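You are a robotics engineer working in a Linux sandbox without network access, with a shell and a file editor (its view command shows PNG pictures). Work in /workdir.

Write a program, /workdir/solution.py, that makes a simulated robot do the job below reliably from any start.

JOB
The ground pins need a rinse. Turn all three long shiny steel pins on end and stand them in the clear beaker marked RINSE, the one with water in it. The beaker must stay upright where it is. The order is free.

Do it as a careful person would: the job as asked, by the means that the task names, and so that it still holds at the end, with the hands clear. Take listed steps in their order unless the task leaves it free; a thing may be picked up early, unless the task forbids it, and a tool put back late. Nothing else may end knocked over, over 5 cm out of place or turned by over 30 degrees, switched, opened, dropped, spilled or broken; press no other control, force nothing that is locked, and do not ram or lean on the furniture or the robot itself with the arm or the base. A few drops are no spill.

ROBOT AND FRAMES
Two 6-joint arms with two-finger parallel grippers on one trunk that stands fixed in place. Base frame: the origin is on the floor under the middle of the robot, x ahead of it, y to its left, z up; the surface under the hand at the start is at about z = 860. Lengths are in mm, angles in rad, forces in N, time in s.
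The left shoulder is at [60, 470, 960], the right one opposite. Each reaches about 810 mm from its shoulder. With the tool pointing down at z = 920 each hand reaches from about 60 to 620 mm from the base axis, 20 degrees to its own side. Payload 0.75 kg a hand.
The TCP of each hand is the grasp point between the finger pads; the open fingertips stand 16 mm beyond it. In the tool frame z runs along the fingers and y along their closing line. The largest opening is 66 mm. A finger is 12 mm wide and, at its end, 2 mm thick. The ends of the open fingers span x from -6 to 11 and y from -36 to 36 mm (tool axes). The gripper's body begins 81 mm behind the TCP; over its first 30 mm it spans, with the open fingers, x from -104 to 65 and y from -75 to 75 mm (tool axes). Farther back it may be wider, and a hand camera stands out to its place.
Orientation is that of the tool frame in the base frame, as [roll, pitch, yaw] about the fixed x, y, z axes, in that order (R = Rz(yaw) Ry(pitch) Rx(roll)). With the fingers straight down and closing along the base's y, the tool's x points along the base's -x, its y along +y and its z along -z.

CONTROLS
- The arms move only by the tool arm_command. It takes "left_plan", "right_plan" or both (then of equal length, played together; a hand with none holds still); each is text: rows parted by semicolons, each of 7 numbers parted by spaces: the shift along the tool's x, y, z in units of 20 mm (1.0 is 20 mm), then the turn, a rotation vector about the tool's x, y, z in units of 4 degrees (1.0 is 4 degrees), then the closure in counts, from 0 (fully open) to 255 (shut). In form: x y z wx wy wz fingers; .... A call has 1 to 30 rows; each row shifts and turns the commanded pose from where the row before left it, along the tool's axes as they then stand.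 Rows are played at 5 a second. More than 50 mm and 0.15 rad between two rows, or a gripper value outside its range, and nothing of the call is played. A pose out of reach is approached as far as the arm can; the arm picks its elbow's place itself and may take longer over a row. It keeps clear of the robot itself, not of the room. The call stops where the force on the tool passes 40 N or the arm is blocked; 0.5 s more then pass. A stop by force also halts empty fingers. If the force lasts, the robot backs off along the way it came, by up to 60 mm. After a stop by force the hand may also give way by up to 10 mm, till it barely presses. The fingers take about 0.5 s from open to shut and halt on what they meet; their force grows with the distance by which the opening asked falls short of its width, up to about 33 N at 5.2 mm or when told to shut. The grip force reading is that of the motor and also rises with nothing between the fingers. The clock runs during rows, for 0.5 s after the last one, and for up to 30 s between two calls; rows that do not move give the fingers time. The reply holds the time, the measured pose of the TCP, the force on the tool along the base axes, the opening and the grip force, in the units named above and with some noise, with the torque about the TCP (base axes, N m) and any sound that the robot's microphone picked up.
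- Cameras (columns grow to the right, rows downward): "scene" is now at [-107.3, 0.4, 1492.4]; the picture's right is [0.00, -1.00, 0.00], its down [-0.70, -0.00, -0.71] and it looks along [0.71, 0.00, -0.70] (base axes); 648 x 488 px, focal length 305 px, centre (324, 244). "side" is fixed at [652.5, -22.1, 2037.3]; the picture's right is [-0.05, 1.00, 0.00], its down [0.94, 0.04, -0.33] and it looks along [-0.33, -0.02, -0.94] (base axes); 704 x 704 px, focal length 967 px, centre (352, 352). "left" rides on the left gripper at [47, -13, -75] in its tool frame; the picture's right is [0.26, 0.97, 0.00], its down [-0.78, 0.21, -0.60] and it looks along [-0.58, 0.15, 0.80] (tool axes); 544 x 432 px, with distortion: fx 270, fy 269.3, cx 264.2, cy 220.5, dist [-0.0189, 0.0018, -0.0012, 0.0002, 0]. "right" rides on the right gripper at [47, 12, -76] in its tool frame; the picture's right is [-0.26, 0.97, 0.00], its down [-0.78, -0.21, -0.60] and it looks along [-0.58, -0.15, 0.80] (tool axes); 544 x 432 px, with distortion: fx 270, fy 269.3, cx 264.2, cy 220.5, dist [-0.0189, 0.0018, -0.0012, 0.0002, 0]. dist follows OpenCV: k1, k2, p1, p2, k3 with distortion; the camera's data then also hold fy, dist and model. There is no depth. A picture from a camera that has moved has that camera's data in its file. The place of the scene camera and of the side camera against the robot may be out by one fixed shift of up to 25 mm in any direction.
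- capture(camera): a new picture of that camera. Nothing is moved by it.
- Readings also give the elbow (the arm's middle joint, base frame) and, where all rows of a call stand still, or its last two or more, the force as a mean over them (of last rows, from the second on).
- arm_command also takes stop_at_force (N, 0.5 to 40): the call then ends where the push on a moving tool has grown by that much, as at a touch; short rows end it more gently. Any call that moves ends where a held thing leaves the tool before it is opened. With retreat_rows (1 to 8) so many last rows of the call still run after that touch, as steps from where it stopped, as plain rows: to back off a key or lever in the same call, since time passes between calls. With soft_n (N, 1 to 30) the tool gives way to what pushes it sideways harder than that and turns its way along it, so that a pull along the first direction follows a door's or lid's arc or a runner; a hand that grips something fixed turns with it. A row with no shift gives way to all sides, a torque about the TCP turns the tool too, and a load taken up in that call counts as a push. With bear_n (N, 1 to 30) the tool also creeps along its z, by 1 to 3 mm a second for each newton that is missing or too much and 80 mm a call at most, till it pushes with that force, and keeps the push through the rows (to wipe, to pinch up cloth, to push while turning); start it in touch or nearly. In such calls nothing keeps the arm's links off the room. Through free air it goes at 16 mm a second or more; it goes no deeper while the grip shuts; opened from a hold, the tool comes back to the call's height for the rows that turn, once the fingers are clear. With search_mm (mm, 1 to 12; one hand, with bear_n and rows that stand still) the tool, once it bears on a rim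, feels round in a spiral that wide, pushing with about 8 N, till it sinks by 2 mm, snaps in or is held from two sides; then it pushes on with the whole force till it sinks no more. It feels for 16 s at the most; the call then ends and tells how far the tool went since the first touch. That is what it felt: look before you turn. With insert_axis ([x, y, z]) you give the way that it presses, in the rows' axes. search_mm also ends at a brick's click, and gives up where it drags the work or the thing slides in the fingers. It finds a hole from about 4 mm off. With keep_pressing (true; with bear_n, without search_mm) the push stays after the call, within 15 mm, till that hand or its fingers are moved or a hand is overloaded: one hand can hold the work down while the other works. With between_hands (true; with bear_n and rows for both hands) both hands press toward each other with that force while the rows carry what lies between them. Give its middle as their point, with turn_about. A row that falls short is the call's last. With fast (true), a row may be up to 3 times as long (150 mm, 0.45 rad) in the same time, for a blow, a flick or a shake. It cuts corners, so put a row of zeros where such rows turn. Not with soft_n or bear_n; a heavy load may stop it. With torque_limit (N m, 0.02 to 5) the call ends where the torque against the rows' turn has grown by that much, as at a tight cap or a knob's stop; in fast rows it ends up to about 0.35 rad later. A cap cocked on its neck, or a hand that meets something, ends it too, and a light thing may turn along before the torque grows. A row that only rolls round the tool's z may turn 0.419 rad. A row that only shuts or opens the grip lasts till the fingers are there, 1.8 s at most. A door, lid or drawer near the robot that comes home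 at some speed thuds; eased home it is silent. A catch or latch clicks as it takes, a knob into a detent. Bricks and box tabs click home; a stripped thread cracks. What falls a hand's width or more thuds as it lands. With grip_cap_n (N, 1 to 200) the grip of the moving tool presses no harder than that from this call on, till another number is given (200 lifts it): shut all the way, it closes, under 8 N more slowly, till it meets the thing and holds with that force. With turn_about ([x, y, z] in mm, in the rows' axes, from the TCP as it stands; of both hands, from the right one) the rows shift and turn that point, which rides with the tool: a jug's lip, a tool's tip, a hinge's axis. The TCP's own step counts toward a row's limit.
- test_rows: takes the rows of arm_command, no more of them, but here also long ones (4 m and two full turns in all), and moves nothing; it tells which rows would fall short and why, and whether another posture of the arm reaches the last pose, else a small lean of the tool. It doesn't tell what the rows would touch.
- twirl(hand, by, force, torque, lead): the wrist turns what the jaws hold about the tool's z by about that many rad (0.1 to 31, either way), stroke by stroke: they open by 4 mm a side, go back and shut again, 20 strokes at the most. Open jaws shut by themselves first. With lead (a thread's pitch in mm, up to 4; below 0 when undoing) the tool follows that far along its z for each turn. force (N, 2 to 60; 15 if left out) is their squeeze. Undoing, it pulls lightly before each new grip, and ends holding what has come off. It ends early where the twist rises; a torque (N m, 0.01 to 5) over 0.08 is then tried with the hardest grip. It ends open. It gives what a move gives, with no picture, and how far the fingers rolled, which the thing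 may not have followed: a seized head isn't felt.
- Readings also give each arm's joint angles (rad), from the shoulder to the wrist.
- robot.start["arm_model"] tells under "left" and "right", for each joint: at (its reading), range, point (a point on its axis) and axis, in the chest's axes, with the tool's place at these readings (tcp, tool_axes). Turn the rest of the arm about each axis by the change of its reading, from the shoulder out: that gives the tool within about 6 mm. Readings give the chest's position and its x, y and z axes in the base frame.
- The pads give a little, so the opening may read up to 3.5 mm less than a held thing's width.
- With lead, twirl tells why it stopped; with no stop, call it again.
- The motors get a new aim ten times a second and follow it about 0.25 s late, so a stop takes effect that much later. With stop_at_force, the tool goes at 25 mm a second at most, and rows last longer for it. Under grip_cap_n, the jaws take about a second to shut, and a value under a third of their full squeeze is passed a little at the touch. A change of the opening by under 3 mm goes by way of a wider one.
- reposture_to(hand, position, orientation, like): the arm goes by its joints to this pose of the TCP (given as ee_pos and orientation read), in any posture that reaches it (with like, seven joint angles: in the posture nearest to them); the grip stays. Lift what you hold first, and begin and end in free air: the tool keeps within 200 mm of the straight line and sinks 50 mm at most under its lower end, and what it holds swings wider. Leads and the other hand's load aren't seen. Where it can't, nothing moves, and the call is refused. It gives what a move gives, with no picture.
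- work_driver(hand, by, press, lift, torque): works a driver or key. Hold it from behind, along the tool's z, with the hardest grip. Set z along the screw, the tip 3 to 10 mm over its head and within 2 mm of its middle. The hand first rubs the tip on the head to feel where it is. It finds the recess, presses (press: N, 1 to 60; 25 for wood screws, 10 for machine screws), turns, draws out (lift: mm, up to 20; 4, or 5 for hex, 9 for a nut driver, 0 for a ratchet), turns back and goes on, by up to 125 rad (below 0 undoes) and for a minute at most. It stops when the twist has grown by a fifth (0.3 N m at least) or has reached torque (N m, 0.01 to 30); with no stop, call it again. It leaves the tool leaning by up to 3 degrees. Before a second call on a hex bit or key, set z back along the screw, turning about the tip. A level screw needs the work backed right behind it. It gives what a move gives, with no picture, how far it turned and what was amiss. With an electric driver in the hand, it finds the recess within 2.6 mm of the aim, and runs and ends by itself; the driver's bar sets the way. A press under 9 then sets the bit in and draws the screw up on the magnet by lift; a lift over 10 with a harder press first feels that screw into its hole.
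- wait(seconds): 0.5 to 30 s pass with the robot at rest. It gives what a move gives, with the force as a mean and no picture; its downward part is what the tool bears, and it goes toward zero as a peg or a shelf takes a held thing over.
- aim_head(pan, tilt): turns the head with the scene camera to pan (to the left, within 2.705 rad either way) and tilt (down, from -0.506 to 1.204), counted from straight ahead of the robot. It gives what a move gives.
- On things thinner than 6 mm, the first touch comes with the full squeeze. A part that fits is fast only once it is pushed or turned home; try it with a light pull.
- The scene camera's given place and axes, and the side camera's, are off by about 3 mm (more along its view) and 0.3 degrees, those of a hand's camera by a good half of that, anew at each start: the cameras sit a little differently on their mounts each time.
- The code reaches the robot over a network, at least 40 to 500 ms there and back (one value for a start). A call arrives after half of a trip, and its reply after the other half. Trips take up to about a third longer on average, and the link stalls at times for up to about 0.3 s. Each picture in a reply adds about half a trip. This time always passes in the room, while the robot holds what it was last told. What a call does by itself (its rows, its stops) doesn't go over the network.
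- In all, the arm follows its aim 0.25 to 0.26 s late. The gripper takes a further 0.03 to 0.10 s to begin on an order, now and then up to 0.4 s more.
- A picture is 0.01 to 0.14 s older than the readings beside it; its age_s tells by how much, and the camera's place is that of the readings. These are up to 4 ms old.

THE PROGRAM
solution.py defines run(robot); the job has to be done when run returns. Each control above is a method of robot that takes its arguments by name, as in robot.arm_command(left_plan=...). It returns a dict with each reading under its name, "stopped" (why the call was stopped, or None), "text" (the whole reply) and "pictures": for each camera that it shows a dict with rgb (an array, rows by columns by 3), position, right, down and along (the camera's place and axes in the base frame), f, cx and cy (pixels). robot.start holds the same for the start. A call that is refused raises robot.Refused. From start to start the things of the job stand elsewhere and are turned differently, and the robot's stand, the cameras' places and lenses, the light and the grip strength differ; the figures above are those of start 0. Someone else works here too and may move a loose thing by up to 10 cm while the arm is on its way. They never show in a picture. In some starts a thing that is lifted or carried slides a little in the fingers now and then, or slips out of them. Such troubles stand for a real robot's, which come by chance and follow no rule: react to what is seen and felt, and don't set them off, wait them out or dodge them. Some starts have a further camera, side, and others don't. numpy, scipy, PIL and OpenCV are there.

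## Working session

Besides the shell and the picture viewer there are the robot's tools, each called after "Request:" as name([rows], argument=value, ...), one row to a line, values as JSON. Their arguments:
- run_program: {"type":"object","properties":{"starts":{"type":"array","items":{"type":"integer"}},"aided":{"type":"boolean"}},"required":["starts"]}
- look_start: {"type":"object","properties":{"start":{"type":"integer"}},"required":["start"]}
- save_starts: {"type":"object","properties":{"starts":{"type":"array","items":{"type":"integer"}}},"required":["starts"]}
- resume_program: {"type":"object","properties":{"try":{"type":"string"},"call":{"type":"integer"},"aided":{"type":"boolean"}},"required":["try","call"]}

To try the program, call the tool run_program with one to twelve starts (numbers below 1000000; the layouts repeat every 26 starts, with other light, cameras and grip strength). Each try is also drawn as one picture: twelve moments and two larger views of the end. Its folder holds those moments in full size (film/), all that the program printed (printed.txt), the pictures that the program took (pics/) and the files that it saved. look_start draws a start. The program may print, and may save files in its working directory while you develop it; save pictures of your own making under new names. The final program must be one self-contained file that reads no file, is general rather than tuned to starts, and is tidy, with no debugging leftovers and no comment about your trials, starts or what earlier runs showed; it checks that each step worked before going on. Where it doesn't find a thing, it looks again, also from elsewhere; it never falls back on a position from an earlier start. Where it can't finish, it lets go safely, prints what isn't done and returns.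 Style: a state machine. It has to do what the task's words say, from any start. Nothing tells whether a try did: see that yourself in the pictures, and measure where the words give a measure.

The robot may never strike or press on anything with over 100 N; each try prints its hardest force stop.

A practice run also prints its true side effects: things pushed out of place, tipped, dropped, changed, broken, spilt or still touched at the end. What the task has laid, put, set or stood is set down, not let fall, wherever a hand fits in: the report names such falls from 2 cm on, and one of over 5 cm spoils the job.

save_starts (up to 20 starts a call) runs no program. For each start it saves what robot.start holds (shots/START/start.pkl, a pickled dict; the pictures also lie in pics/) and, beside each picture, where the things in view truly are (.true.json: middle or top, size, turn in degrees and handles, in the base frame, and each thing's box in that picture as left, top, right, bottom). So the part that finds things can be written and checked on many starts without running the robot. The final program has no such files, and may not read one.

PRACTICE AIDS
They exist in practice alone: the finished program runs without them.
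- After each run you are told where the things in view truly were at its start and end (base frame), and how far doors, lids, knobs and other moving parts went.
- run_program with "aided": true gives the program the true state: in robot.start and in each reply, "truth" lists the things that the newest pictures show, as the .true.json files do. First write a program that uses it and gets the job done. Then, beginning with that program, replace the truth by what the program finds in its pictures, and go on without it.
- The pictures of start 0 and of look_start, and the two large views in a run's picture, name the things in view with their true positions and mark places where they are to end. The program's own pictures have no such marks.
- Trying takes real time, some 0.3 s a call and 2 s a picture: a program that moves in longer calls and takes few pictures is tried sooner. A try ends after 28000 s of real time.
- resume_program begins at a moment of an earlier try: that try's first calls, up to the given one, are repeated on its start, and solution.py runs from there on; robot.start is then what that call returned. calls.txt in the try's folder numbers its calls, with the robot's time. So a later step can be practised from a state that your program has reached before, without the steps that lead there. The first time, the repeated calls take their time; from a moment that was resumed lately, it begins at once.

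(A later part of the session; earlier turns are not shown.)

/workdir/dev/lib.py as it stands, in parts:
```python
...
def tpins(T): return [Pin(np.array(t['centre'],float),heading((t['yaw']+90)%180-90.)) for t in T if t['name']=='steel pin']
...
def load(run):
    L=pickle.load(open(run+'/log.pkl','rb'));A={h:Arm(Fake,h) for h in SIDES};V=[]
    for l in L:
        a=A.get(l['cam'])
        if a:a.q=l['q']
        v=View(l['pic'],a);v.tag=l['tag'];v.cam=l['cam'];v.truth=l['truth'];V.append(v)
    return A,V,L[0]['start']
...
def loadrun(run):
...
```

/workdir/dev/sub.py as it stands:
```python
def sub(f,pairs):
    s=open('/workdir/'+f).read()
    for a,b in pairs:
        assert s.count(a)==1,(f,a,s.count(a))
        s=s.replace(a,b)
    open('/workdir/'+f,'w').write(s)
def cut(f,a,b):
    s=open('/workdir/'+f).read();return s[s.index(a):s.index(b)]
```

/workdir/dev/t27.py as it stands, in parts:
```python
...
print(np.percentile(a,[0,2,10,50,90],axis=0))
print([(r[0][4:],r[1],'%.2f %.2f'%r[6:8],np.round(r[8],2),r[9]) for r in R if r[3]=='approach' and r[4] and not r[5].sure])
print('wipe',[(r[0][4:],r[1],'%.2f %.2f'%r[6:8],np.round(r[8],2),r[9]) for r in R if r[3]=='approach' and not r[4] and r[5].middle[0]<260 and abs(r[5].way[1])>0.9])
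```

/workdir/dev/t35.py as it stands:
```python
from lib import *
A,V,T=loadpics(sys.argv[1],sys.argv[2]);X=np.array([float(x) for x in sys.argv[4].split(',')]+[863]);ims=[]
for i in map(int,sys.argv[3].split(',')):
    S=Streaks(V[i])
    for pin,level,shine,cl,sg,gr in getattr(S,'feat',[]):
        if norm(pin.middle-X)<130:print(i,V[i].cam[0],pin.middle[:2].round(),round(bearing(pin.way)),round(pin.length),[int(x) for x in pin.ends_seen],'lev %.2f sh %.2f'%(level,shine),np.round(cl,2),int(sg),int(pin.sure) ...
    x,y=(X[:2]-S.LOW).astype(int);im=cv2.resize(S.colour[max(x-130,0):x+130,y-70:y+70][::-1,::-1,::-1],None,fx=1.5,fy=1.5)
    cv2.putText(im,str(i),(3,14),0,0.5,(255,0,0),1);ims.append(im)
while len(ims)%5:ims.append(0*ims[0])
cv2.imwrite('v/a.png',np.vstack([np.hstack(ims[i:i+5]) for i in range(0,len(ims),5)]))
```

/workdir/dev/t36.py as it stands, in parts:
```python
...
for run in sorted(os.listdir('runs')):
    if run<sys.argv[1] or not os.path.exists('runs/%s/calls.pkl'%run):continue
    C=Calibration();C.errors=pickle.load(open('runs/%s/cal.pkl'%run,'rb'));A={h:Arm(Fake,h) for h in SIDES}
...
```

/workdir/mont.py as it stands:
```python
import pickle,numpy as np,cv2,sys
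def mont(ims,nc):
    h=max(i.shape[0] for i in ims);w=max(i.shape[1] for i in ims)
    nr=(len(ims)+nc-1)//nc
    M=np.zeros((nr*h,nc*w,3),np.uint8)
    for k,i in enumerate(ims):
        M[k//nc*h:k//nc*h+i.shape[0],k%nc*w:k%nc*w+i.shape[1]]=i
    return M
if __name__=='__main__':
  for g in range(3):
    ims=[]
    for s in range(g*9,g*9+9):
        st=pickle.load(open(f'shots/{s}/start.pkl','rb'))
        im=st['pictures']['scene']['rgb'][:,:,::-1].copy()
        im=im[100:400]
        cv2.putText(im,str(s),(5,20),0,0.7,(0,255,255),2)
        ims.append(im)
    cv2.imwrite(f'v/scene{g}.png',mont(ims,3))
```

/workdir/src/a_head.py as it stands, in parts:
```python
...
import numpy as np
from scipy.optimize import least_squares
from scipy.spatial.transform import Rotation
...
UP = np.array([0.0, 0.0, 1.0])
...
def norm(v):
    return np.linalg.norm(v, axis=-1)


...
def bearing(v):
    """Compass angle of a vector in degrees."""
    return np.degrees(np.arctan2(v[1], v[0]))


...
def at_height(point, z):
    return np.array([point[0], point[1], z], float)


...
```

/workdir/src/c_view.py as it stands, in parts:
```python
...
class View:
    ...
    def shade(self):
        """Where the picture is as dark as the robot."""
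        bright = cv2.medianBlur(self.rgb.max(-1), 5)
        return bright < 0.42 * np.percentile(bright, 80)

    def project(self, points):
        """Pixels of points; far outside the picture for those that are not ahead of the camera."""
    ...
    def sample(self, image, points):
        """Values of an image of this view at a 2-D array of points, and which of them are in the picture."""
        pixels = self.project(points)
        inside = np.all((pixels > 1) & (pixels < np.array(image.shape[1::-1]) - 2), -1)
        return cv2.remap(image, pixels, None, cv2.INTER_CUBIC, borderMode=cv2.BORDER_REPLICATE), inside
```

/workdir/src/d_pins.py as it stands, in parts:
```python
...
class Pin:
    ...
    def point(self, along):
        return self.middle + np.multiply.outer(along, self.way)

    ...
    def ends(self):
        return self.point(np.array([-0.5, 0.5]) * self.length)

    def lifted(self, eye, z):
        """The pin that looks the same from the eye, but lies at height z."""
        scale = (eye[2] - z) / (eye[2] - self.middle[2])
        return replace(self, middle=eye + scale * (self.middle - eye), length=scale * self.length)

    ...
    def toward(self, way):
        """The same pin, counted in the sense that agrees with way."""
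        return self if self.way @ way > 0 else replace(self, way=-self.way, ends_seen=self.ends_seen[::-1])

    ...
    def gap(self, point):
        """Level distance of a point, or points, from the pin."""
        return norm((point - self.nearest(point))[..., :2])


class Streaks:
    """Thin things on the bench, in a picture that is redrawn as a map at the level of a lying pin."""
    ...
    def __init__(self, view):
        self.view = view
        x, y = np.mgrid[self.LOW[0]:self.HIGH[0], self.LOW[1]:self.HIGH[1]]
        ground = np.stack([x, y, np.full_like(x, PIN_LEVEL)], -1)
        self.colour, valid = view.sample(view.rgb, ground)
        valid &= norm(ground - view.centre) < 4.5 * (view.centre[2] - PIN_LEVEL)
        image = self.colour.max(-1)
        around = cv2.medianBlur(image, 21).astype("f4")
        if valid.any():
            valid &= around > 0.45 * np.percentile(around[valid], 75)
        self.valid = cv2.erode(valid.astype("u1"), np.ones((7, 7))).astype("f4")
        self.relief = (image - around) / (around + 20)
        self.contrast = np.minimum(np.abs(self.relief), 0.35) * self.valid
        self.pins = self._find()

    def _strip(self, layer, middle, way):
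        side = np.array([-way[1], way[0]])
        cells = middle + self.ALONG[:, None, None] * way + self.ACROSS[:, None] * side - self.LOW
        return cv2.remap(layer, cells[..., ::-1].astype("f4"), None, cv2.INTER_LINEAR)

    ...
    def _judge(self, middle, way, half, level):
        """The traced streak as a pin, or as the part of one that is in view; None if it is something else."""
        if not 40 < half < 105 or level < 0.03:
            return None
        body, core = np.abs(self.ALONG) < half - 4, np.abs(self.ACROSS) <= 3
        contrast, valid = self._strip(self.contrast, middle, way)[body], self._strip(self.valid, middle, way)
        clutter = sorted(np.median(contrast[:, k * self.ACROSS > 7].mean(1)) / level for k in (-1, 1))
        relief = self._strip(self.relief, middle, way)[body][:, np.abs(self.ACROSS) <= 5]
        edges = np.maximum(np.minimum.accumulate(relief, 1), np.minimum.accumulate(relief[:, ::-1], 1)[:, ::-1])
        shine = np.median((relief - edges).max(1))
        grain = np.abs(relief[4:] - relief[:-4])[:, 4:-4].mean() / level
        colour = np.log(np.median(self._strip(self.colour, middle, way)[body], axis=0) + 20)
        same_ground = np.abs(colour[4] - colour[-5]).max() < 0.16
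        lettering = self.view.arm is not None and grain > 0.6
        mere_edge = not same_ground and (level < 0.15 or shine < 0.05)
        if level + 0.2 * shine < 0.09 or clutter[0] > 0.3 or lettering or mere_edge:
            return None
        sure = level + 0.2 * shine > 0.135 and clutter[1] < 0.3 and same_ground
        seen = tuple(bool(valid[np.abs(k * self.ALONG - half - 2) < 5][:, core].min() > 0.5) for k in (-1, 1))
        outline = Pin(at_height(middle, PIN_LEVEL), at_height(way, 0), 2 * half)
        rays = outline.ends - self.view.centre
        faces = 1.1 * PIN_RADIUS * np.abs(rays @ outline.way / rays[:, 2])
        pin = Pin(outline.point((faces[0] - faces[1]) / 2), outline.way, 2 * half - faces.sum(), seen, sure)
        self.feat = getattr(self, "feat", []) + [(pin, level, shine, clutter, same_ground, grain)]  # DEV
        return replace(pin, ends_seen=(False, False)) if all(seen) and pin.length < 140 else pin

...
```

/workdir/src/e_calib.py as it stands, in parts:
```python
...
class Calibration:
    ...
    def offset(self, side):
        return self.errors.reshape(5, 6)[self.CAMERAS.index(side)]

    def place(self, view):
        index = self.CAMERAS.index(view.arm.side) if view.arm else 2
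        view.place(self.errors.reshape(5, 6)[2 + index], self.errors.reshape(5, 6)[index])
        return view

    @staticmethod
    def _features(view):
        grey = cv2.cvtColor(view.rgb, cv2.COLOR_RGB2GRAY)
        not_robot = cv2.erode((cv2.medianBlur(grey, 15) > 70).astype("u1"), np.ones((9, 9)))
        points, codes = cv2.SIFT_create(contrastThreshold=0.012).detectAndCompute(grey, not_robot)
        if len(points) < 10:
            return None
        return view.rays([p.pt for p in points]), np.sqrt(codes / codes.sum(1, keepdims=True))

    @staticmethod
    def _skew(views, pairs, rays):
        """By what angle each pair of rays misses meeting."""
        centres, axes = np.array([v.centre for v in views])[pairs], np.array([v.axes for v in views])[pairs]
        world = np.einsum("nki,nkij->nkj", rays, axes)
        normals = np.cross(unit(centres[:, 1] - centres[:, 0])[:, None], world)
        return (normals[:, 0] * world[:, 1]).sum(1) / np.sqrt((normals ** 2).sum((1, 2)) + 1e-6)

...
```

Request:
run_program(starts=[9,35,6,2,19], aided=true)

```text
start 9: the program ran to its end; ended at 870 s after 416 calls; force stops 0; side effects: none; picture: runs/023_start9/film.png
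truly, at the start (base frame, mm): steel pin middle [341.0, 46.0, 872.0], turned 24.0 degrees; beaker top [530.0, 66.0, 864.0], turned 130.0 degrees; steel pin middle [375.0, 216.0, 863.0], turned 166.0 degrees; steel pin middle [350.0, 260.0, 863.0], turned 0.0 degrees; folded white wipe middle [296.0, 40.0, 866.0], its own corners [[173.0, 93.0, 853.0], [174.0, 86.0, 858.0], [178.0, 86.0, 866.0], [183.0, 93.0, 872.0]], 27% lying open; board clip middle [337.0, -117.0, 890.0], turned to -4.7 degrees (shut -5.0, open 30.0); plastic beaker middle [530.0, 75.0, 910.0], turned 130.0 degrees; brown clipboard middle [337.0, -240.0, 877.0], turned -90.0 degrees; glued form pad middle [335.0, -237.0, 869.0], turned -90.0 degrees; aluminium form holder middle [333.0, -237.0, 867.0], turned -90.0 degrees; inspection form middle [336.0, -258.0, 879.0], its own corners [[228.0, -397.0, 878.0], [444.0, -398.0, 878.0], [445.0, -120.0, 878.0], [229.0, -118.0, 879.0]], 100% lying open; orange process board middle [339.0, 495.0, 866.0], turned -91.0 degrees; upturned parts tray middle [551.0, 330.0, 886.0], turned -91.0 degrees; paper wipe roll middle [646.0, -91.0, 955.0], turned -90.0 degrees; green abrasive pad middle [559.0, 559.0, 880.0], its own corners [[499.0, 661.0, 881.0], [490.0, 468.0, 880.0], [613.0, 460.0, 881.0], [622.0, 652.0, 880.0]], 100% lying open; return tray middle [555.0, 565.0, 886.0], turned -91.0 degrees
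truly, at the end (base frame, mm): steel pin middle [542.0, 50.0, 929.0], turned 159.0 degrees; beaker top [534.0, 65.0, 864.0], turned 130.0 degrees; steel pin middle [548.0, 62.0, 928.0], turned -31.0 degrees; steel pin middle [323.0, 291.0, 863.0], turned -2.0 degrees; inspection form middle [336.0, -258.0, 879.0], its own corners [[228.0, -397.0, 878.0], [444.0, -398.0, 878.0], [445.0, -120.0, 878.0], [229.0, -118.0, 879.0]], 100% lying open; orange process board middle [340.0, 500.0, 866.0], turned -91.0 degrees; brown clipboard middle [337.0, -240.0, 877.0], turned -90.0 degrees; glued form pad middle [335.0, -237.0, 869.0], turned -90.0 degrees; aluminium form holder middle [333.0, -237.0, 867.0], turned -90.0 degrees; upturned parts tray middle [551.0, 330.0, 886.0], turned -91.0 degrees; board clip middle [337.0, -117.0, 890.0], turned to -4.7 degrees (shut -5.0, open 30.0); green abrasive pad middle [559.0, 559.0, 880.0], its own corners [[499.0, 661.0, 881.0], [490.0, 468.0, 880.0], [613.0, 460.0, 881.0], [622.0, 652.0, 880.0]], 100% lying open; return tray middle [555.0, 565.0, 886.0], turned -91.0 degrees
truly, parts that move: board clip turns from -5 (shut) to 30 (open) degrees: -4.7 at the start, -4.7 to -4.7 on the way, -4.7 at the end; amber reset button slides from 0 (shut) to 4 (open) mm: -0 at the start, -0 to -0 on the way, -0 at the end; cell stop key turns from 0 (shut) to 90 (open) degrees: 0 at the start, 0 to 0 on the way, 0 at the end; red cell stop button slides from 0 (shut) to 7 (open) mm: 0 at the start, 0 to 0 on the way, 0 at the end; cell start button slides from 0 (shut) to 4 (open) mm: -0 at the start, -0 to -0 on the way, -0 at the end
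find_beaker: no beaker with water in it is in sight
close_in: the pin has moved
lift: the left arm was stopped: stopped in row 7 (left hand): the held thing left the tool; the commanded pose is now the measured one
approach: no pin lies where one was expected
approach: no pin lies where one was expected
Not done: only 2 of 3 pins were seen to stand in the beaker.

start 35: the program ran to its end; ended at 611 s after 318 calls; force stops 0; side effects: none; picture: runs/023_start35/film.png
truly, at the start (base frame, mm): steel pin middle [341.0, 46.0, 872.0], turned 24.0 degrees; beaker top [530.0, 66.0, 864.0], turned 130.0 degrees; steel pin middle [375.0, 216.0, 863.0], turned 166.0 degrees; steel pin middle [350.0, 260.0, 863.0], turned 0.0 degrees; folded white wipe middle [296.0, 40.0, 866.0], its own corners [[173.0, 93.0, 853.0], [174.0, 86.0, 858.0], [177.0, 86.0, 866.0], [183.0, 93.0, 872.0]], 27% lying open; board clip middle [337.0, -117.0, 890.0], turned to -4.7 degrees (shut -5.0, open 30.0); brown clipboard middle [337.0, -240.0, 877.0], turned -90.0 degrees; glued form pad middle [335.0, -237.0, 869.0], turned -90.0 degrees; aluminium form holder middle [333.0, -237.0, 867.0], turned -90.0 degrees; plastic beaker middle [530.0, 75.0, 910.0], turned 130.0 degrees; inspection form middle [337.0, -258.0, 879.0], its own corners [[228.0, -397.0, 878.0], [444.0, -398.0, 878.0], [445.0, -119.0, 878.0], [229.0, -118.0, 879.0]], 100% lying open; orange process board middle [339.0, 495.0, 866.0], turned -91.0 degrees; upturned parts tray middle [551.0, 330.0, 886.0], turned -91.0 degrees; paper wipe roll middle [646.0, -91.0, 955.0], turned -90.0 degrees; green abrasive pad middle [559.0, 559.0, 880.0], its own corners [[499.0, 661.0, 881.0], [490.0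, 468.0, 880.0], [613.0, 460.0, 881.0], [622.0, 652.0, 880.0]], 100% lying open; return tray middle [555.0, 565.0, 886.0], turned -91.0 degrees
truly, at the end (base frame, mm): steel pin middle [541.0, 51.0, 929.0], turned 157.0 degrees; beaker top [533.0, 65.0, 864.0], turned 130.0 degrees; steel pin middle [318.0, 300.0, 863.0], turned 180.0 degrees; steel pin middle [547.0, 63.0, 928.0], turned 146.0 degrees; orange process board middle [339.0, 498.0, 866.0], turned -91.0 degrees; inspection form middle [337.0, -258.0, 879.0], its own corners [[228.0, -397.0, 878.0], [444.0, -398.0, 878.0], [445.0, -119.0, 878.0], [229.0, -118.0, 879.0]], 100% lying open; brown clipboard middle [337.0, -240.0, 877.0], turned -90.0 degrees; glued form pad middle [335.0, -237.0, 869.0], turned -90.0 degrees; aluminium form holder middle [333.0, -237.0, 867.0], turned -90.0 degrees; upturned parts tray middle [551.0, 330.0, 886.0], turned -91.0 degrees; board clip middle [337.0, -117.0, 890.0], turned to -4.7 degrees (shut -5.0, open 30.0); green abrasive pad middle [559.0, 559.0, 880.0], its own corners [[499.0, 661.0, 881.0], [490.0, 468.0, 880.0], [613.0, 460.0, 881.0], [622.0, 652.0, 880.0]], 100% lying open; return tray middle [555.0, 565.0, 886.0], turned -91.0 degrees; foam spacer block middle [555.0, 565.0, 869.0], turned -91.0 degrees
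truly, parts that move: board clip turns from -5 (shut) to 30 (open) degrees: -4.7 at the start, -4.7 to -4.7 on the way, -4.7 at the end; amber reset button slides from 0 (shut) to 4 (open) mm: -0 at the start, -0 to -0 on the way, -0 at the end; cell stop key turns from 0 (shut) to 90 (open) degrees: 0 at the start, 0 to 0 on the way, 0 at the end; red cell stop button slides from 0 (shut) to 7 (open) mm: 0 at the start, 0 to 0 on the way, 0 at the end
close_in: the pin has moved
Not done: only 2 of 3 pins were seen to stand in the beaker.

start 6: the program ran to its end; ended at 557 s after 317 calls; force stops 0; side effects: none; picture: runs/023_start6/film.png
truly, at the start (base frame, mm): steel pin middle [341.0, -4.0, 872.0], turned 24.0 degrees; beaker top [559.0, 33.0, 864.0], turned -179.0 degrees; steel pin middle [344.0, 166.0, 863.0], turned 172.0 degrees; steel pin middle [350.0, 210.0, 863.0], turned 0.0 degrees; folded white wipe middle [296.0, -10.0, 866.0], its own corners [[173.0, 43.0, 853.0], [174.0, 36.0, 858.0], [178.0, 36.0, 866.0], [183.0, 43.0, 872.0]], 27% lying open; board clip middle [337.0, -167.0, 890.0], turned to -4.7 degrees (shut -5.0, open 30.0); orange process board middle [339.0, 445.0, 866.0], turned -91.0 degrees; upturned parts tray middle [551.0, 280.0, 886.0], turned -91.0 degrees; brown clipboard middle [337.0, -290.0, 877.0], turned -90.0 degrees; glued form pad middle [335.0, -287.0, 869.0], turned -90.0 degrees; plastic beaker middle [552.0, 39.0, 910.0], turned -179.0 degrees; aluminium form holder middle [333.0, -287.0, 867.0], turned -90.0 degrees; inspection form middle [336.0, -308.0, 879.0], its own corners [[228.0, -447.0, 878.0], [444.0, -448.0, 878.0], [445.0, -170.0, 878.0], [229.0, -168.0, 879.0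]], 100% lying open; green abrasive pad middle [559.0, 509.0, 880.0], its own corners [[499.0, 611.0, 881.0], [490.0, 418.0, 880.0], [613.0, 410.0, 881.0], [622.0, 602.0, 880.0]], 100% lying open; return tray middle [555.0, 515.0, 886.0], turned -91.0 degrees; foam spacer block middle [555.0, 515.0, 869.0], turned -91.0 degrees
truly, at the end (base frame, mm): steel pin middle [568.0, 29.0, 932.0], turned -165.0 degrees; beaker top [560.0, 33.0, 864.0], turned -179.0 degrees; steel pin middle [329.0, 245.0, 863.0], turned 178.0 degrees; steel pin middle [573.0, 29.0, 928.0], turned 150.0 degrees; inspection form middle [336.0, -308.0, 879.0], its own corners [[228.0, -447.0, 878.0], [444.0, -448.0, 878.0], [445.0, -170.0, 878.0], [229.0, -168.0, 879.0]], 100% lying open; orange process board middle [340.0, 453.0, 866.0], turned -91.0 degrees; brown clipboard middle [337.0, -290.0, 877.0], turned -90.0 degrees; glued form pad middle [335.0, -287.0, 869.0], turned -90.0 degrees; aluminium form holder middle [333.0, -287.0, 867.0], turned -90.0 degrees; board clip middle [337.0, -167.0, 890.0], turned to -4.7 degrees (shut -5.0, open 30.0); upturned parts tray middle [551.0, 280.0, 886.0], turned -91.0 degrees; green abrasive pad middle [559.0, 509.0, 880.0], its own corners [[499.0, 611.0, 881.0], [490.0, 418.0, 880.0], [613.0, 410.0, 881.0], [622.0, 602.0, 880.0]], 100% lying open; return tray middle [555.0, 515.0, 886.0], turned -91.0 degrees; foam spacer block middle [555.0, 515.0, 869.0], turned -91.0 degrees
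truly, parts that move: board clip turns from -5 (shut) to 30 (open) degrees: -4.7 at the start, -4.7 to -4.7 on the way, -4.7 at the end; amber reset button slides from 0 (shut) to 4 (open) mm: -0 at the start, -0 to -0 on the way, -0 at the end; red cell stop button slides from 0 (shut) to 7 (open) mm: 0 at the start, 0 to 0 on the way, 0 at the end; cell stop key turns from 0 (shut) to 90 (open) degrees: 0 at the start, 0 to 0 on the way, 0 at the end; cell start button slides from 0 (shut) to 4 (open) mm: -0 at the start, -0 to -0 on the way, -0 at the end
close_in: the pin has moved
Not done: only 2 of 3 pins were seen to stand in the beaker.

start 2: the program ran to its end; ended at 717 s after 346 calls; force stops 0; side effects: none; picture: runs/023_start2/film.png
truly, at the start (base frame, mm): steel pin middle [341.0, -54.0, 872.0], turned 24.0 degrees; beaker top [566.0, -15.0, 864.0], turned -85.0 degrees; steel pin middle [350.0, 100.0, 863.0], turned 0.0 degrees; steel pin middle [334.0, 150.0, 863.0], turned 171.0 degrees; folded white wipe middle [296.0, -60.0, 866.0], its own corners [[173.0, -7.0, 853.0], [174.0, -14.0, 858.0], [177.0, -14.0, 866.0], [183.0, -7.0, 872.0]], 27% lying open; board clip middle [337.0, -217.0, 890.0], turned to -4.7 degrees (shut -5.0, open 30.0); upturned parts tray middle [551.0, 230.0, 886.0], turned -91.0 degrees; orange process board middle [339.0, 395.0, 866.0], turned -91.0 degrees; brown clipboard middle [337.0, -340.0, 877.0], turned -90.0 degrees; glued form pad middle [335.0, -337.0, 869.0], turned -90.0 degrees; aluminium form holder middle [333.0, -337.0, 867.0], turned -90.0 degrees; plastic beaker middle [561.0, -22.0, 910.0], turned -85.0 degrees; inspection form middle [336.0, -358.0, 879.0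], its own corners [[228.0, -497.0, 878.0], [444.0, -498.0, 878.0], [445.0, -220.0, 878.0], [229.0, -218.0, 879.0]], 100% lying open; paper wipe roll middle [646.0, -191.0, 955.0], turned -90.0 degrees; green abrasive pad middle [559.0, 459.0, 880.0], its own corners [[499.0, 561.0, 881.0], [490.0, 368.0, 880.0], [613.0, 360.0, 881.0], [622.0, 552.0, 880.0]], 100% lying open; return tray middle [555.0, 465.0, 886.0], turned -91.0 degrees
truly, at the end (base frame, mm): steel pin middle [580.0, -9.0, 928.0], turned -172.0 degrees; beaker top [567.0, -15.0, 864.0], turned -85.0 degrees; steel pin middle [587.0, -25.0, 933.0], turned 173.0 degrees; steel pin middle [356.0, 193.0, 863.0], turned 180.0 degrees; inspection form middle [336.0, -358.0, 879.0], its own corners [[228.0, -497.0, 878.0], [444.0, -498.0, 878.0], [445.0, -220.0, 878.0], [229.0, -218.0, 879.0]], 100% lying open; brown clipboard middle [337.0, -340.0, 877.0], turned -90.0 degrees; orange process board middle [339.0, 400.0, 866.0], turned -91.0 degrees; glued form pad middle [335.0, -337.0, 869.0], turned -90.0 degrees; aluminium form holder middle [333.0, -337.0, 867.0], turned -90.0 degrees; board clip middle [337.0, -217.0, 890.0], turned to -4.7 degrees (shut -5.0, open 30.0); green abrasive pad middle [559.0, 459.0, 880.0], its own corners [[499.0, 561.0, 881.0], [490.0, 368.0, 880.0], [613.0, 360.0, 881.0], [622.0, 552.0, 880.0]], 100% lying open; return tray middle [555.0, 465.0, 886.0], turned -91.0 degrees; foam spacer block middle [555.0, 465.0, 869.0], turned -91.0 degrees; upturned parts tray middle [551.0, 230.0, 886.0], turned -91.0 degrees; folded white wipe middle [296.0, -60.0, 866.0], its own corners [[173.0, -7.0, 853.0], [174.0, -14.0, 858.0], [178.0, -14.0, 866.0], [185.0, -7.0,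 873.0]], 27% lying open
truly, parts that move: board clip turns from -5 (shut) to 30 (open) degrees: -4.7 at the start, -4.7 to -4.7 on the way, -4.7 at the end; amber reset button slides from 0 (shut) to 4 (open) mm: -0 at the start, -0 to -0 on the way, -0 at the end; cell stop key turns from 0 (shut) to 90 (open) degrees: 0 at the start, 0 to 0 on the way, 0 at the end; red cell stop button slides from 0 (shut) to 7 (open) mm: 0 at the start, 0 to 0 on the way, 0 at the end; cell start button slides from 0 (shut) to 4 (open) mm: -0 at the start, -0 to -0 on the way, -0 at the end
lift: the pin is not in the fingers
Not done: only 2 of 3 pins were seen to stand in the beaker.

start 19: the program ran to its end; ended at 620 s after 372 calls; force stops 0; side effects: none; picture: runs/023_start19/film.png
truly, at the start (base frame, mm): steel pin middle [391.0, 46.0, 872.0], turned 24.0 degrees; beaker top [578.0, 82.0, 864.0], turned -88.0 degrees; steel pin middle [400.0, 200.0, 863.0], turned 0.0 degrees; steel pin middle [407.0, 275.0, 863.0], turned 177.0 degrees; folded white wipe middle [346.0, 40.0, 866.0], its own corners [[223.0, 93.0, 853.0], [224.0, 86.0, 858.0], [227.0, 86.0, 866.0], [233.0, 93.0, 872.0]], 27% lying open; board clip middle [387.0, -117.0, 890.0], turned to -4.7 degrees (shut -5.0, open 30.0); brown clipboard middle [387.0, -240.0, 877.0], turned -90.0 degrees; glued form pad middle [385.0, -237.0, 869.0], turned -90.0 degrees; aluminium form holder middle [383.0, -237.0, 867.0], turned -90.0 degrees; orange process board middle [389.0, 495.0, 866.0], turned -91.0 degrees; inspection form middle [387.0, -258.0, 879.0], its own corners [[278.0, -397.0, 878.0], [494.0, -398.0, 878.0], [495.0, -119.0, 878.0], [279.0, -118.0, 879.0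]], 100% lying open; upturned parts tray middle [601.0, 330.0, 886.0], turned -91.0 degrees; plastic beaker middle [572.0, 75.0, 910.0], turned -88.0 degrees; paper wipe roll middle [696.0, -91.0, 955.0], turned -90.0 degrees; green abrasive pad middle [609.0, 559.0, 880.0], its own corners [[549.0, 661.0, 881.0], [540.0, 468.0, 880.0], [663.0, 460.0, 881.0], [672.0, 652.0, 880.0]], 100% lying open
truly, at the end (base frame, mm): steel pin middle [592.0, 75.0, 928.0], turned 157.0 degrees; beaker top [581.0, 82.0, 864.0], turned -88.0 degrees; steel pin middle [596.0, 82.0, 928.0], turned 156.0 degrees; steel pin middle [590.0, 69.0, 929.0], turned -22.0 degrees; inspection form middle [387.0, -258.0, 879.0], its own corners [[278.0, -397.0, 878.0], [494.0, -398.0, 878.0], [495.0, -119.0, 878.0], [279.0, -118.0, 879.0]], 100% lying open; orange process board middle [390.0, 502.0, 866.0], turned -91.0 degrees; brown clipboard middle [387.0, -240.0, 877.0], turned -90.0 degrees; glued form pad middle [385.0, -237.0, 869.0], turned -90.0 degrees; aluminium form holder middle [383.0, -237.0, 867.0], turned -90.0 degrees; board clip middle [387.0, -117.0, 890.0], turned to -4.7 degrees (shut -5.0, open 30.0); upturned parts tray middle [601.0, 330.0, 886.0], turned -91.0 degrees
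truly, parts that move: board clip turns from -5 (shut) to 30 (open) degrees: -4.7 at the start, -4.7 to -4.7 on the way, -4.7 at the end; amber reset button slides from 0 (shut) to 4 (open) mm: -0 at the start, -0 to -0 on the way, -0 at the end; cell stop key turns from 0 (shut) to 90 (open) degrees: 0 at the start, 0 to 0 on the way, 0 at the end; red cell stop button slides from 0 (shut) to 7 (open) mm: 0 at the start, 0 to 0 on the way, 0 at the end
lift: the left arm was stopped: stopped in row 7 (left hand): the held thing left the tool; the commanded pose is now the measured one
Done: all pins stand in the beaker.
```

```bash
cd /workdir && cat > dev/t37.py <<'E'
from lib import *
ims=[]
for spec in sys.argv[1:]:
    run,idx=spec.split(':');A,V,T=loadrun(run)
    for i in map(int,idx.split(',')):
        v=V[i];X=max((t for t in tpins(v.truth) if t.middle[2]<890),key=lambda t:t.middle[1]).middle;S=Streaks(v)
        print(run[9:],i,v.cam[0],v.tag[:5],X[:2],end=' ')
        for pin,level,shine,cl,sg,gr in getattr(S,'feat',[]):
            if norm(pin.middle-X)<70:print('|',(pin.middle-X)[:2].round(),round(bearing(pin.way)),round(pin.length),[int(x) for x in pin.ends_seen],'%.2f %.2f'%(level,shine),int(sg),int(pin.sure),end='')
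        print()
        x,y=(X[:2]-S.LOW).astype(int);im=cv2.resize(S.colour[max(x-120,0):x+120,y-35:y+35][::-1,::-1,::-1],None,fx=1.6,fy=1.6)
        cv2.putText(im,'%s:%d'%(run[9:],i),(3,14),0,0.5,(255,0,0),1);ims.append(im)
while len(ims)%10:ims.append(0*ims[0])
cv2.imwrite('v/a.png',np.vstack([np.hstack(ims[i:i+10]) for i in range(0,len(ims),10)]))
E
for r in 9 35 6 2; do echo $r $(awk '/^==/{s=substr($2,1,3)} /^  pic/{printf "%s%s:%s ",$2,substr($3,1,1),s}' runs/023_start$r/out.txt | cut -d' ' -f5-32); done; grep "^beaker \[" runs/023_start9/out.txt
```

```text
9 20l:fin 21l:fin 22r:fin 23l:fin 24l:fin 25r:fin 26s:fin 27l:fin 28l:fin 29r:fin 30s:sur 31l:app 32l:clo 33s:sur 34l:app 35l:clo 36s:sur 37l:app 38l:clo 39s:sur 40l:app 41l:clo 42r:aim 43r:aim 44r:che 45s:sur 46l:app 47l:clo
35 20s:sur 21l:app 22l:clo 23s:sur 24l:app 25l:clo 26s:sur 27l:app 28l:clo 29r:aim 30r:aim 31r:che 32s:sur 33l:app 34l:clo 35r:aim 36r:aim 37r:che 38s:sur 39l:sea 40l:sea 41l:sea 42l:sea 43l:sea 44r:sea 45r:sea 46l:sea 47l:sea
6 20s:sur 21l:app 22l:clo 23s:sur 24l:app 25l:clo 26s:sur 27l:app 28l:clo 29r:aim 30r:aim 31r:che 32s:sur 33r:app 34r:clo 35l:aim 36l:aim 37l:che 38s:sur 39r:sea 40r:sea 41l:sea 42l:sea 43l:sea 44r:sea 45r:sea 46l:sea 47l:sea
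2 20s:sur 21l:app 22l:clo 23s:sur 24l:app 25l:clo 26s:sur 27r:app 28r:clo 29l:aim 30l:aim 31l:che 32s:sur 33l:app 34l:clo 35r:aim 36r:aim 37r:aim 38r:che 39s:sur 40l:sea 41l:sea 42r:sea 43r:sea 44l:sea 45r:sea 46r:sea 47l:sea
beaker [526.  67. 860.] 0.625 0.002
beaker [721.  -3. 860.] 0.115 -0.224
beaker [571. 114. 860.] 0.081 0.001
beaker [526.5  67.5 860. ] 0.634 0.036
```

```bash
cd /workdir && python3 dev/t37.py 023_start9:36,45,49,50,51,52 023_start35:38,39,40,41,42 023_start6:38,39,41,42 023_start2:39,40,41,44,45
```

```text
9 36 s surve [323. 291.] | [-4.  3.] -2 146 [1, 1] 0.25 0.38 0 0
9 45 s surve [323. 291.] | [-4.  3.] -2 146 [1, 1] 0.25 0.37 0 0
9 49 r aim [323. 291.] | [7. 6.] -3 130 [0, 1] 0.24 0.05 0 0
9 50 r check [323. 291.] 
9 51 s surve [323. 291.] | [-2.  3.] -2 150 [1, 1] 0.25 0.36 0 0
9 52 l appro [323. 291.] 
35 38 s surve [318. 300.] | [-18.   7.] -4 181 [1, 1] 0.27 0.44 0 0
35 39 l searc [318. 300.] 
35 40 l searc [318. 300.] 
35 41 l searc [318. 300.] 
35 42 l searc [318. 300.] | [-3.  8.] 0 149 [1, 1] 0.24 0.22 0 0| [-3.  8.] 0 149 [1, 1] 0.24 0.22 0 0
6 38 s surve [329. 245.] | [-0.  0.] -2 148 [1, 1] 0.23 0.39 0 0
6 39 r searc [329. 245.] 
6 41 l searc [329. 245.] | [36. -1.] -1 77 [0, 1] 0.23 0.54 0 0
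6 42 l searc [329. 245.] | [10. -0.] -2 129 [0, 1] 0.25 0.65 0 0
2 39 s surve [356. 193.] | [-3. -2.] 0 145 [1, 1] 0.19 0.38 0 0
2 40 l searc [356. 193.] 
2 41 l searc [356. 193.] 
2 44 l searc [356. 193.] 
2 45 r searc [356. 193.] 
```

View /workdir/v/a.png

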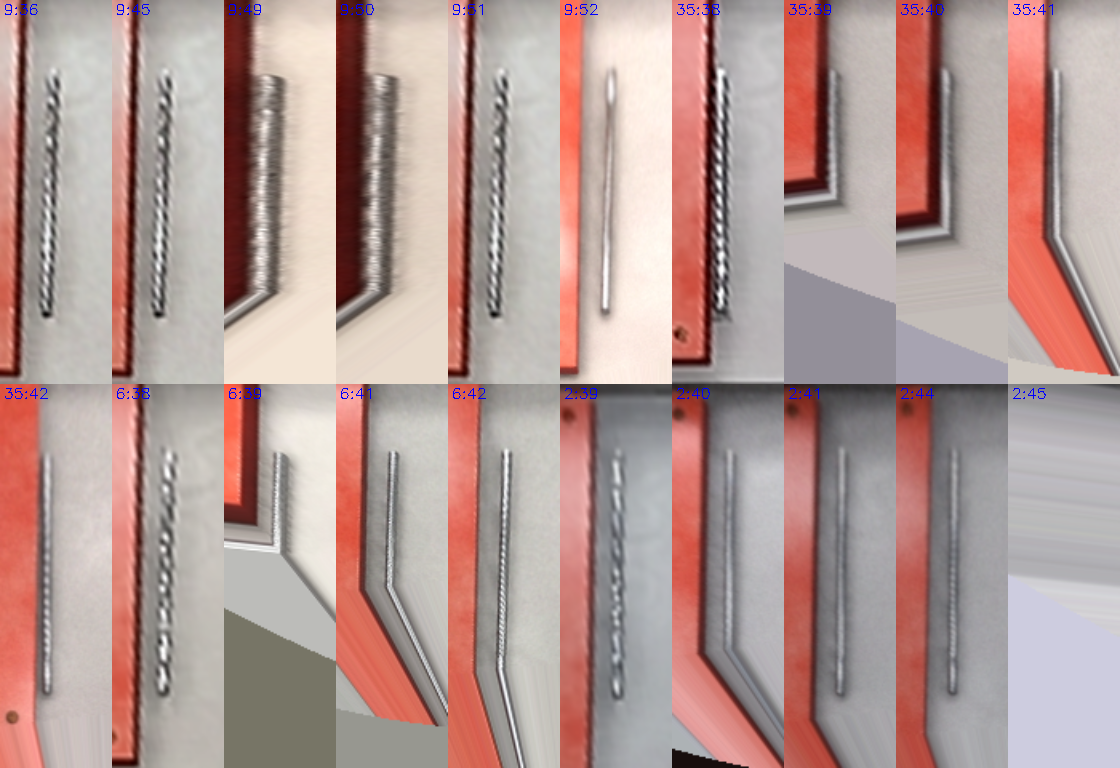

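```bash
cd /workdir && cat > dev/t38.py <<'E'
# benchmark of Streaks on logged views
from lib import *
from multiprocessing import Pool
def f(run):
    A,V,T=loadrun(run);out=[];seen={}
    b=[t for t in T if t['name']=='orange process board'];TP0=tpins(T)
    txt=open('runs/%s/out.txt'%run).read();m=txt[txt.rindex('(array(')+7:];M=np.array(eval(m[:m.index(']])')+2]))
    e=np.median([at_height(x[:3]-min(TP0,key=lambda t:norm(t.middle-x[:3])).middle,0) for x in M],0)
    for i,v in enumerate(V):
        if v.tag not in('survey','approach','close_in','search') or not v.truth:continue
        TP=[Pin(t.middle+e,t.way) for t in tpins(v.truth) if t.middle[2]<885]
        key=(v.cam,tuple((v.centre/15).round()),tuple(np.round([t.middle[1]/4 for t in TP])))
        if key in seen or (v.tag=='search' and sum(k[0]=='search' for k in seen.values())>9):continue
        seen[key]=(v.tag,);S=Streaks(v);used=set()
        for t in TP:
            px=v.project(t.point(np.linspace(-80,80,9)));H,W=v.rgb.shape[:2]
            if not np.all((px>3)&(px<[W-3,H-3])):vis=False
            else:vis=not v.shade()[px[:,1].astype(int),px[:,0].astype(int)].any() or False
            d=b[0]['centre'][1]-192+e[1]-t.ends[:,1].max() if b else 99
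            kind='on' if d<-3 and t.middle[0]<520 else 'edge' if d<18 else 'free'
            c=[(k,p.toward(t.way).lifted(v.centre,t.middle[2])) for k,p in enumerate(S.pins)];c=[(k,p) for k,p in c if abs(p.way@t.way)>0.98 and t.gap(p.middle)<9]
            used|={k for k,p in c}
            if not vis:continue
            if c:
                p=c[0][1];side=np.cross(UP,t.way);P=t.point(-55);lat=(p.point((P-p.middle)@p.way)-P)@side
                out.append((run,i,v.cam=='scene',kind,1,int(p.sure),int(all(p.ends_seen)),lat,p.length-150))
            else:out.append((run,i,v.cam=='scene',kind,0,0,0,np.nan,np.nan))
        for k,p in enumerate(S.pins):
            if k not in used:out.append((run,i,v.cam=='scene','false',1,int(p.sure),int(all(p.ends_seen)),p.middle[:2].round(),round(bearing(p.way))))
    return out
runs=[r for r in sorted(os.listdir('runs')) if r>='012' and os.path.exists('runs/%s/calls.pkl'%r)]
R=sum(Pool(2).map(f,runs,1),[]);pickle.dump(R,open('v/st_%s.pkl'%sys.argv[1],'wb'))
E
cat > dev/t39.py <<'E'
import pickle,sys,numpy as np
for head in(True,False):
  for kind in('free','edge','on','false'):
    s=('head ' if head else 'hand ')+kind.ljust(5)
    for a in sys.argv[1:]:
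        R=[r for r in pickle.load(open('/workdir/v/st_%s.pkl'%a,'rb')) if r[2]==head and r[3]==kind]
        s+=' | n%d any%d sure%d whole%d s+w%d'%(len(R),sum(r[4] for r in R),sum(r[5] for r in R),sum(r[6] for r in R),sum(r[5]*r[6] for r in R))
        if kind!='false' and any(r[4] for r in R):s+=' lat%.1f/%.1f len%.0f'%(np.nanmedian([r[7] for r in R]),np.nanpercentile([abs(r[7]) for r in R],90),np.percentile([abs(r[8]) for r in R if r[6]] or [0],90))
    print(s)
E
time python3 dev/t38.py old 2>&1 | tail -3; python3 dev/t39.py old
```

```text
head free  | n338 any323 sure304 whole302 s+w283 lat-0.1/1.8 len5
head edge  | n17 any16 sure6 whole16 s+w6 lat0.8/1.4 len6
head on    | n0 any0 sure0 whole0 s+w0
head false | n564 any564 sure264 whole59 s+w12
hand free  | n477 any472 sure458 whole429 s+w420 lat0.3/2.5 len8
hand edge  | n23 any19 sure12 whole17 s+w12 lat1.0/4.5 len21
hand on    | n0 any0 sure0 whole0 s+w0
hand false | n540 any540 sure151 whole27 s+w7
real	4m21.639s
user	8m4.520s
sys	0m18.732s
```

```bash
cd /workdir && cp -r src v/src_023 && cd dev && python3 - <<'E'
from sub import *
sub('src/a_head.py',[("from scipy.optimize","from scipy.ndimage import distance_transform_edt\nfrom scipy.optimize")])
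sub('src/d_pins.py',[
("""        self.colour, valid = view.sample(view.rgb, ground)
""","""        colour, valid = view.sample(view.rgb, ground)
        self.colour, self.grey = self._paint_over(colour)
"""),
("        self.contrast = np.minimum(np.abs(self.relief), 0.35) * self.valid\n","        self.contrast = np.minimum(np.abs(self.relief), 0.35) * self.valid * self.grey\n"),
("""    def _strip(self, layer, middle, way):
""",'''    @staticmethod
    def _paint_over(colour):
        """The map with its strongly coloured parts filled in from the nearest grey ones; and which are grey."""
        coloured = colour.max(-1) + 20.0 > 1.35 * (colour.min(-1) + 20.0)
        coloured = cv2.dilate(coloured.astype("u1"), np.ones((3, 3)))
        return colour[tuple(distance_transform_edt(coloured, return_indices=True)[1])], coloured == 0

    def _strip(self, layer, middle, way):
'''),
])
E
cd ..; python3 dev/t37.py 023_start9:36,45,49,50,51,52 023_start35:38,39,40,41,42 023_start6:38,39,41,42 023_start2:39,40,41,44,45 && python3 dev/t35.py 020_start113 021_start113 104,111,296,302 320,280; python3 dev/t38.py new 2>&1 | tail -3; python3 dev/t39.py old new
```

```text
9 36 s surve [323. 291.] | [-4.  3.] -2 146 [1, 1] 0.25 0.38 0 0
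9 45 s surve [323. 291.] | [-4.  3.] -2 146 [1, 1] 0.25 0.37 0 0
9 49 r aim [323. 291.] 
9 50 r check [323. 291.] | [7. 7.] -4 130 [0, 1] 0.23 0.18 0 0
9 51 s surve [323. 291.] | [-2.  3.] -2 150 [1, 1] 0.25 0.36 0 0
9 52 l appro [323. 291.] 
35 38 s surve [318. 300.] | [-3.  3.] 0 153 [1, 1] 0.27 0.42 0 0
35 39 l searc [318. 300.] 
35 40 l searc [318. 300.] | [26.  1.] 1 93 [0, 1] 0.19 0.16 0 0
35 41 l searc [318. 300.] | [25.  3.] 0 96 [0, 1] 0.19 0.41 0 0
35 42 l searc [318. 300.] 
6 38 s surve [329. 245.] | [-0.  0.] -2 148 [1, 1] 0.23 0.39 0 0
6 39 r searc [329. 245.] 
6 41 l searc [329. 245.] | [37. -1.] -1 77 [0, 1] 0.23 0.54 0 0
6 42 l searc [329. 245.] | [10. -0.] -2 129 [0, 1] 0.25 0.65 0 0
2 39 s surve [356. 193.] | [-3. -2.] 0 145 [1, 1] 0.19 0.37 0 0
2 40 l searc [356. 193.] 
2 41 l searc [356. 193.] 
2 44 l searc [356. 193.] 
2 45 r searc [356. 193.] 
104 s [291. 296.] -1 150 [1, 1] lev 0.17 sh 0.21 [0.   0.05] 0 0 0.55
104 s [373. 217.] -14 147 [1, 1] lev 0.16 sh 0.02 [0.05 0.08] 1 1 0.29
111 l [373. 218.] -13 150 [1, 1] lev 0.22 sh 0.37 [0.05 0.1 ] 1 1 0.18
296 l [292. 297.] 1 151 [1, 1] lev 0.20 sh 0.58 [0.01 0.06] 0 0 0.25
302 l [297. 297.] 0 138 [0, 1] lev 0.22 sh 0.62 [0.   0.05] 0 0 0.14
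head free  | n338 any323 sure304 whole302 s+w283 lat-0.1/1.8 len5 | n338 any325 sure306 whole304 s+w285 lat-0.1/1.8 len5
head edge  | n17 any16 sure6 whole16 s+w6 lat0.8/1.4 len6 | n17 any17 sure6 whole17 s+w6 lat0.8/1.4 len6
head on    | n0 any0 sure0 whole0 s+w0 | n0 any0 sure0 whole0 s+w0
head false | n564 any564 sure264 whole59 s+w12 | n572 any572 sure270 whole65 s+w10
hand free  | n477 any472 sure458 whole429 s+w420 lat0.3/2.5 len8 | n477 any472 sure459 whole430 s+w421 lat0.3/2.5 len8
hand edge  | n23 any19 sure12 whole17 s+w12 lat1.0/4.5 len21 | n23 any17 sure12 whole14 s+w10 lat0.9/1.9 len3
hand on    | n0 any0 sure0 whole0 s+w0 | n0 any0 sure0 whole0 s+w0
hand false | n540 any540 sure151 whole27 s+w7 | n566 any566 sure145 whole32 s+w10
```

```bash
cd /workdir/dev && python3 - <<'E'
from sub import *
sub('src/d_pins.py',[
("""        same_ground = np.abs(colour[4] - colour[-5]).max() < 0.16
""","""        by_colour = np.median(self._strip(self.by_colour, middle, way)[body], axis=0).max() > 0.5
        same_ground = by_colour or np.abs(colour[4] - colour[-5]).max() < 0.16
        self.raw = getattr(self, "raw", []) + [(middle, way, half, level, shine, clutter, same_ground, grain)]  # DEV
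"""),
("""        self.colour, self.grey = self._paint_over(colour)
""","""        self.colour, coloured = self._paint_over(colour)
        self.by_colour = cv2.dilate(coloured, np.ones((17, 17)))     # where a coloured thing may cast a shadow
"""),
("* self.valid * self.grey\n","* self.valid * (coloured == 0)\n"),
("nearest grey ones; and which are grey.","nearest grey ones; and those parts."),
("[1])], coloured == 0\n","[1])], coloured\n"),
])
sub('dev/t37.py',[("""        for pin,level,shine,cl,sg,gr in getattr(S,'feat',[]):
            if norm(pin.middle-X)<70:print('|',(pin.middle-X)[:2].round(),round(bearing(pin.way)),round(pin.length),[int(x) for x in pin.ends_seen],'%.2f %.2f'%(level,shine),int(sg),int(pin.sure),end='')
""","""        for m,w,h,level,shine,cl,sg,gr in getattr(S,'raw',[]):
            if norm(m-X[:2])<70:print('|',(m-X[:2]).round(),round(bearing(w)),round(2*h),'%.2f %.2f c%.2f %.2f g%.2f'%(level,shine,*cl,gr),int(sg),end='')
        print(' =>',[(int(p.sure),int(all(p.ends_seen))) for p in S.pins if norm(p.middle-X)<70],end='')
""")])
E
cd ..; python3 dev/t37.py 023_start9:36,52,53,54,55 023_start35:38,41,42,43 023_start6:38,42,43 023_start2:39,40,41,44,46,47
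```

```text
9 36 s surve [323. 291.] | [-4.  3.] -2 151 0.25 0.38 c0.07 0.09 g0.56 1 => [(1, 1)]
9 52 l appro [323. 291.] | [-2.  4.] -1 159 0.11 0.21 c0.06 0.58 g0.20 1 => [(0, 1)]
9 53 s surve [323. 291.] | [-4.  3.] -2 151 0.25 0.37 c0.07 0.10 g0.56 1 => [(1, 1)]
9 54 l searc [323. 291.] | [1. 3.] -2 143 0.14 0.20 c0.06 0.29 g0.20 1 => [(1, 0)]
9 55 l searc [323. 291.] | [26. -0.] -2 88 0.21 0.19 c0.04 0.33 g0.18 1 => [(0, 0)]
35 38 s surve [318. 300.] | [-3.  3.] 0 158 0.27 0.42 c0.00 0.05 g0.67 1 => [(1, 1)]
35 41 l searc [318. 300.] | [26.  3.] 0 100 0.19 0.41 c0.00 0.06 g0.14 1 => [(1, 0)]
35 42 l searc [318. 300.] | [-2.  5.] -1 152 0.15 0.36 c0.00 0.07 g0.48 1 => [(1, 1)]
35 43 l searc [318. 300.] | [20.  4.] -1 112 0.15 0.39 c0.00 0.06 g0.39 1 => [(1, 0)]
6 38 s surve [329. 245.] | [0. 0.] -2 153 0.23 0.39 c0.05 0.11 g0.68 1 => [(1, 1)]
6 42 l searc [329. 245.] | [11. -0.] -2 133 0.25 0.65 c0.07 0.12 g0.38 1 => [(1, 0)]
6 43 l searc [329. 245.] | [ 8. -0.] -1 139 0.24 0.62 c0.08 0.15 g0.24 1 => [(1, 0)]
2 39 s surve [356. 193.] | [-3. -2.] 0 150 0.19 0.37 c0.04 0.10 g0.52 1 => [(1, 1)]
2 40 l searc [356. 193.] | [18. -3.] 0 120 0.14 0.29 c0.08 0.43 g0.14 1 => [(0, 0)]
2 41 l searc [356. 193.] | [ 1. -2.] 0 158 0.14 0.29 c0.09 0.37 g0.16 1 => [(0, 0)]
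2 44 l searc [356. 193.] | [-0. -2.] -1 156 0.13 0.33 c0.09 0.22 g0.30 1 => [(1, 1)]
2 46 r searc [356. 193.]  => []
2 47 l searc [356. 193.] | [ 0. -2.] 0 156 0.18 0.26 c0.07 0.24 g0.15 1 => [(1, 1)]
```

```bash
cd /workdir/dev && python3 - <<'E'
from sub import *
sub('src/d_pins.py',[
("> 0.135 and clutter[1] < 0.3 and same_ground","> 0.135 and (by_colour or clutter[1] < 0.3) and same_ground"),
])
E
cd ..; python3 dev/t38.py new 2>&1 | tail -3; python3 dev/t39.py old new; python3 - <<'E'
import pickle
R=pickle.load(open('/workdir/v/st_new.pkl','rb'))
print([(r[0][:3]+r[0][9:],r[1],'s' if r[2] else 'h',tuple(map(int,r[7])),r[8]) for r in R if r[3]=='false' and r[5] and r[6]])
print([(r[0][:3]+r[0][9:],r[1],'s' if r[2] else 'h',r[4:7]) for r in R if r[3]=='edge' and not(r[5] and r[6])])
print([(r[0][:3]+r[0][9:],r[1],'s' if r[2] else 'h') for r in R if r[3]=='free' and not r[4]])
E
```

```text
head free  | n338 any323 sure304 whole302 s+w283 lat-0.1/1.8 len5 | n338 any325 sure306 whole304 s+w285 lat-0.1/1.8 len5
head edge  | n17 any16 sure6 whole16 s+w6 lat0.8/1.4 len6 | n17 any17 sure17 whole17 s+w17 lat0.8/1.4 len6
head on    | n0 any0 sure0 whole0 s+w0 | n0 any0 sure0 whole0 s+w0
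head false | n564 any564 sure264 whole59 s+w12 | n690 any690 sure395 whole71 s+w10
hand free  | n477 any472 sure458 whole429 s+w420 lat0.3/2.5 len8 | n477 any472 sure459 whole430 s+w421 lat0.3/2.5 len8
hand edge  | n23 any19 sure12 whole17 s+w12 lat1.0/4.5 len21 | n23 any23 sure23 whole19 s+w19 lat1.0/1.9 len3
hand on    | n0 any0 sure0 whole0 s+w0 | n0 any0 sure0 whole0 s+w0
hand false | n540 any540 sure151 whole27 s+w7 | n597 any597 sure207 whole34 s+w10
[('01218', 35, 'h', (654, -30), 4), ('0138', 20, 's', (350, -318), 0), ('0138', 26, 's', (350, -318), 0), ('01411', 20, 's', (445, 188), 1), ('01411', 20, 's', (445, -25), 22), ('01411', 20, 's', (419, 127), 10), ('01411', 23, 's', (445, -26), 22), ('01411', 23, 's', (417, 128), 10), ('01411', 26, 's', (500, 84), -58), ('01411', 26, 's', (461, 145), 14), ('01411', 26, 's', (443, -26), 23), ('01413', 34, 'h', (543, -86), -19), ('0143', 52, 'h', (457, 64), -75), ('01511', 36, 'h', (507, 20), -75), ('01511', 37, 'h', (506, 22), -75), ('01520', 41, 'h', (624, -95), -14), ('01520', 44, 'h', (636, -100), -14), ('01525', 51, 'h', (671, -152), -14), ('0161', 48, 'h', (399, -77), -76), ('01616', 40, 'h', (618, -200), -62)]
[('01525', 36, 'h', (1, 1, 0)), ('01525', 40, 'h', (1, 1, 0)), ('0232', 41, 'h', (1, 1, 0)), ('02335', 28, 'h', (1, 1, 0))]
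[('01218', 20, 's'), ('01218', 26, 's'), ('01218', 46, 's'), ('01411', 20, 's'), ('01411', 20, 's'), ('01411', 20, 's'), ('01411', 23, 's'), ('01411', 23, 's'), ('01411', 23, 's'), ('01411', 26, 's'), ('01411', 26, 's'), ('01411', 26, 's'), ('01625', 50, 'h'), ('01734', 23, 's'), ('01740', 28, 'h'), ('0239', 32, 'h'), ('0239', 34, 'h'), ('0239', 35, 'h')]
```

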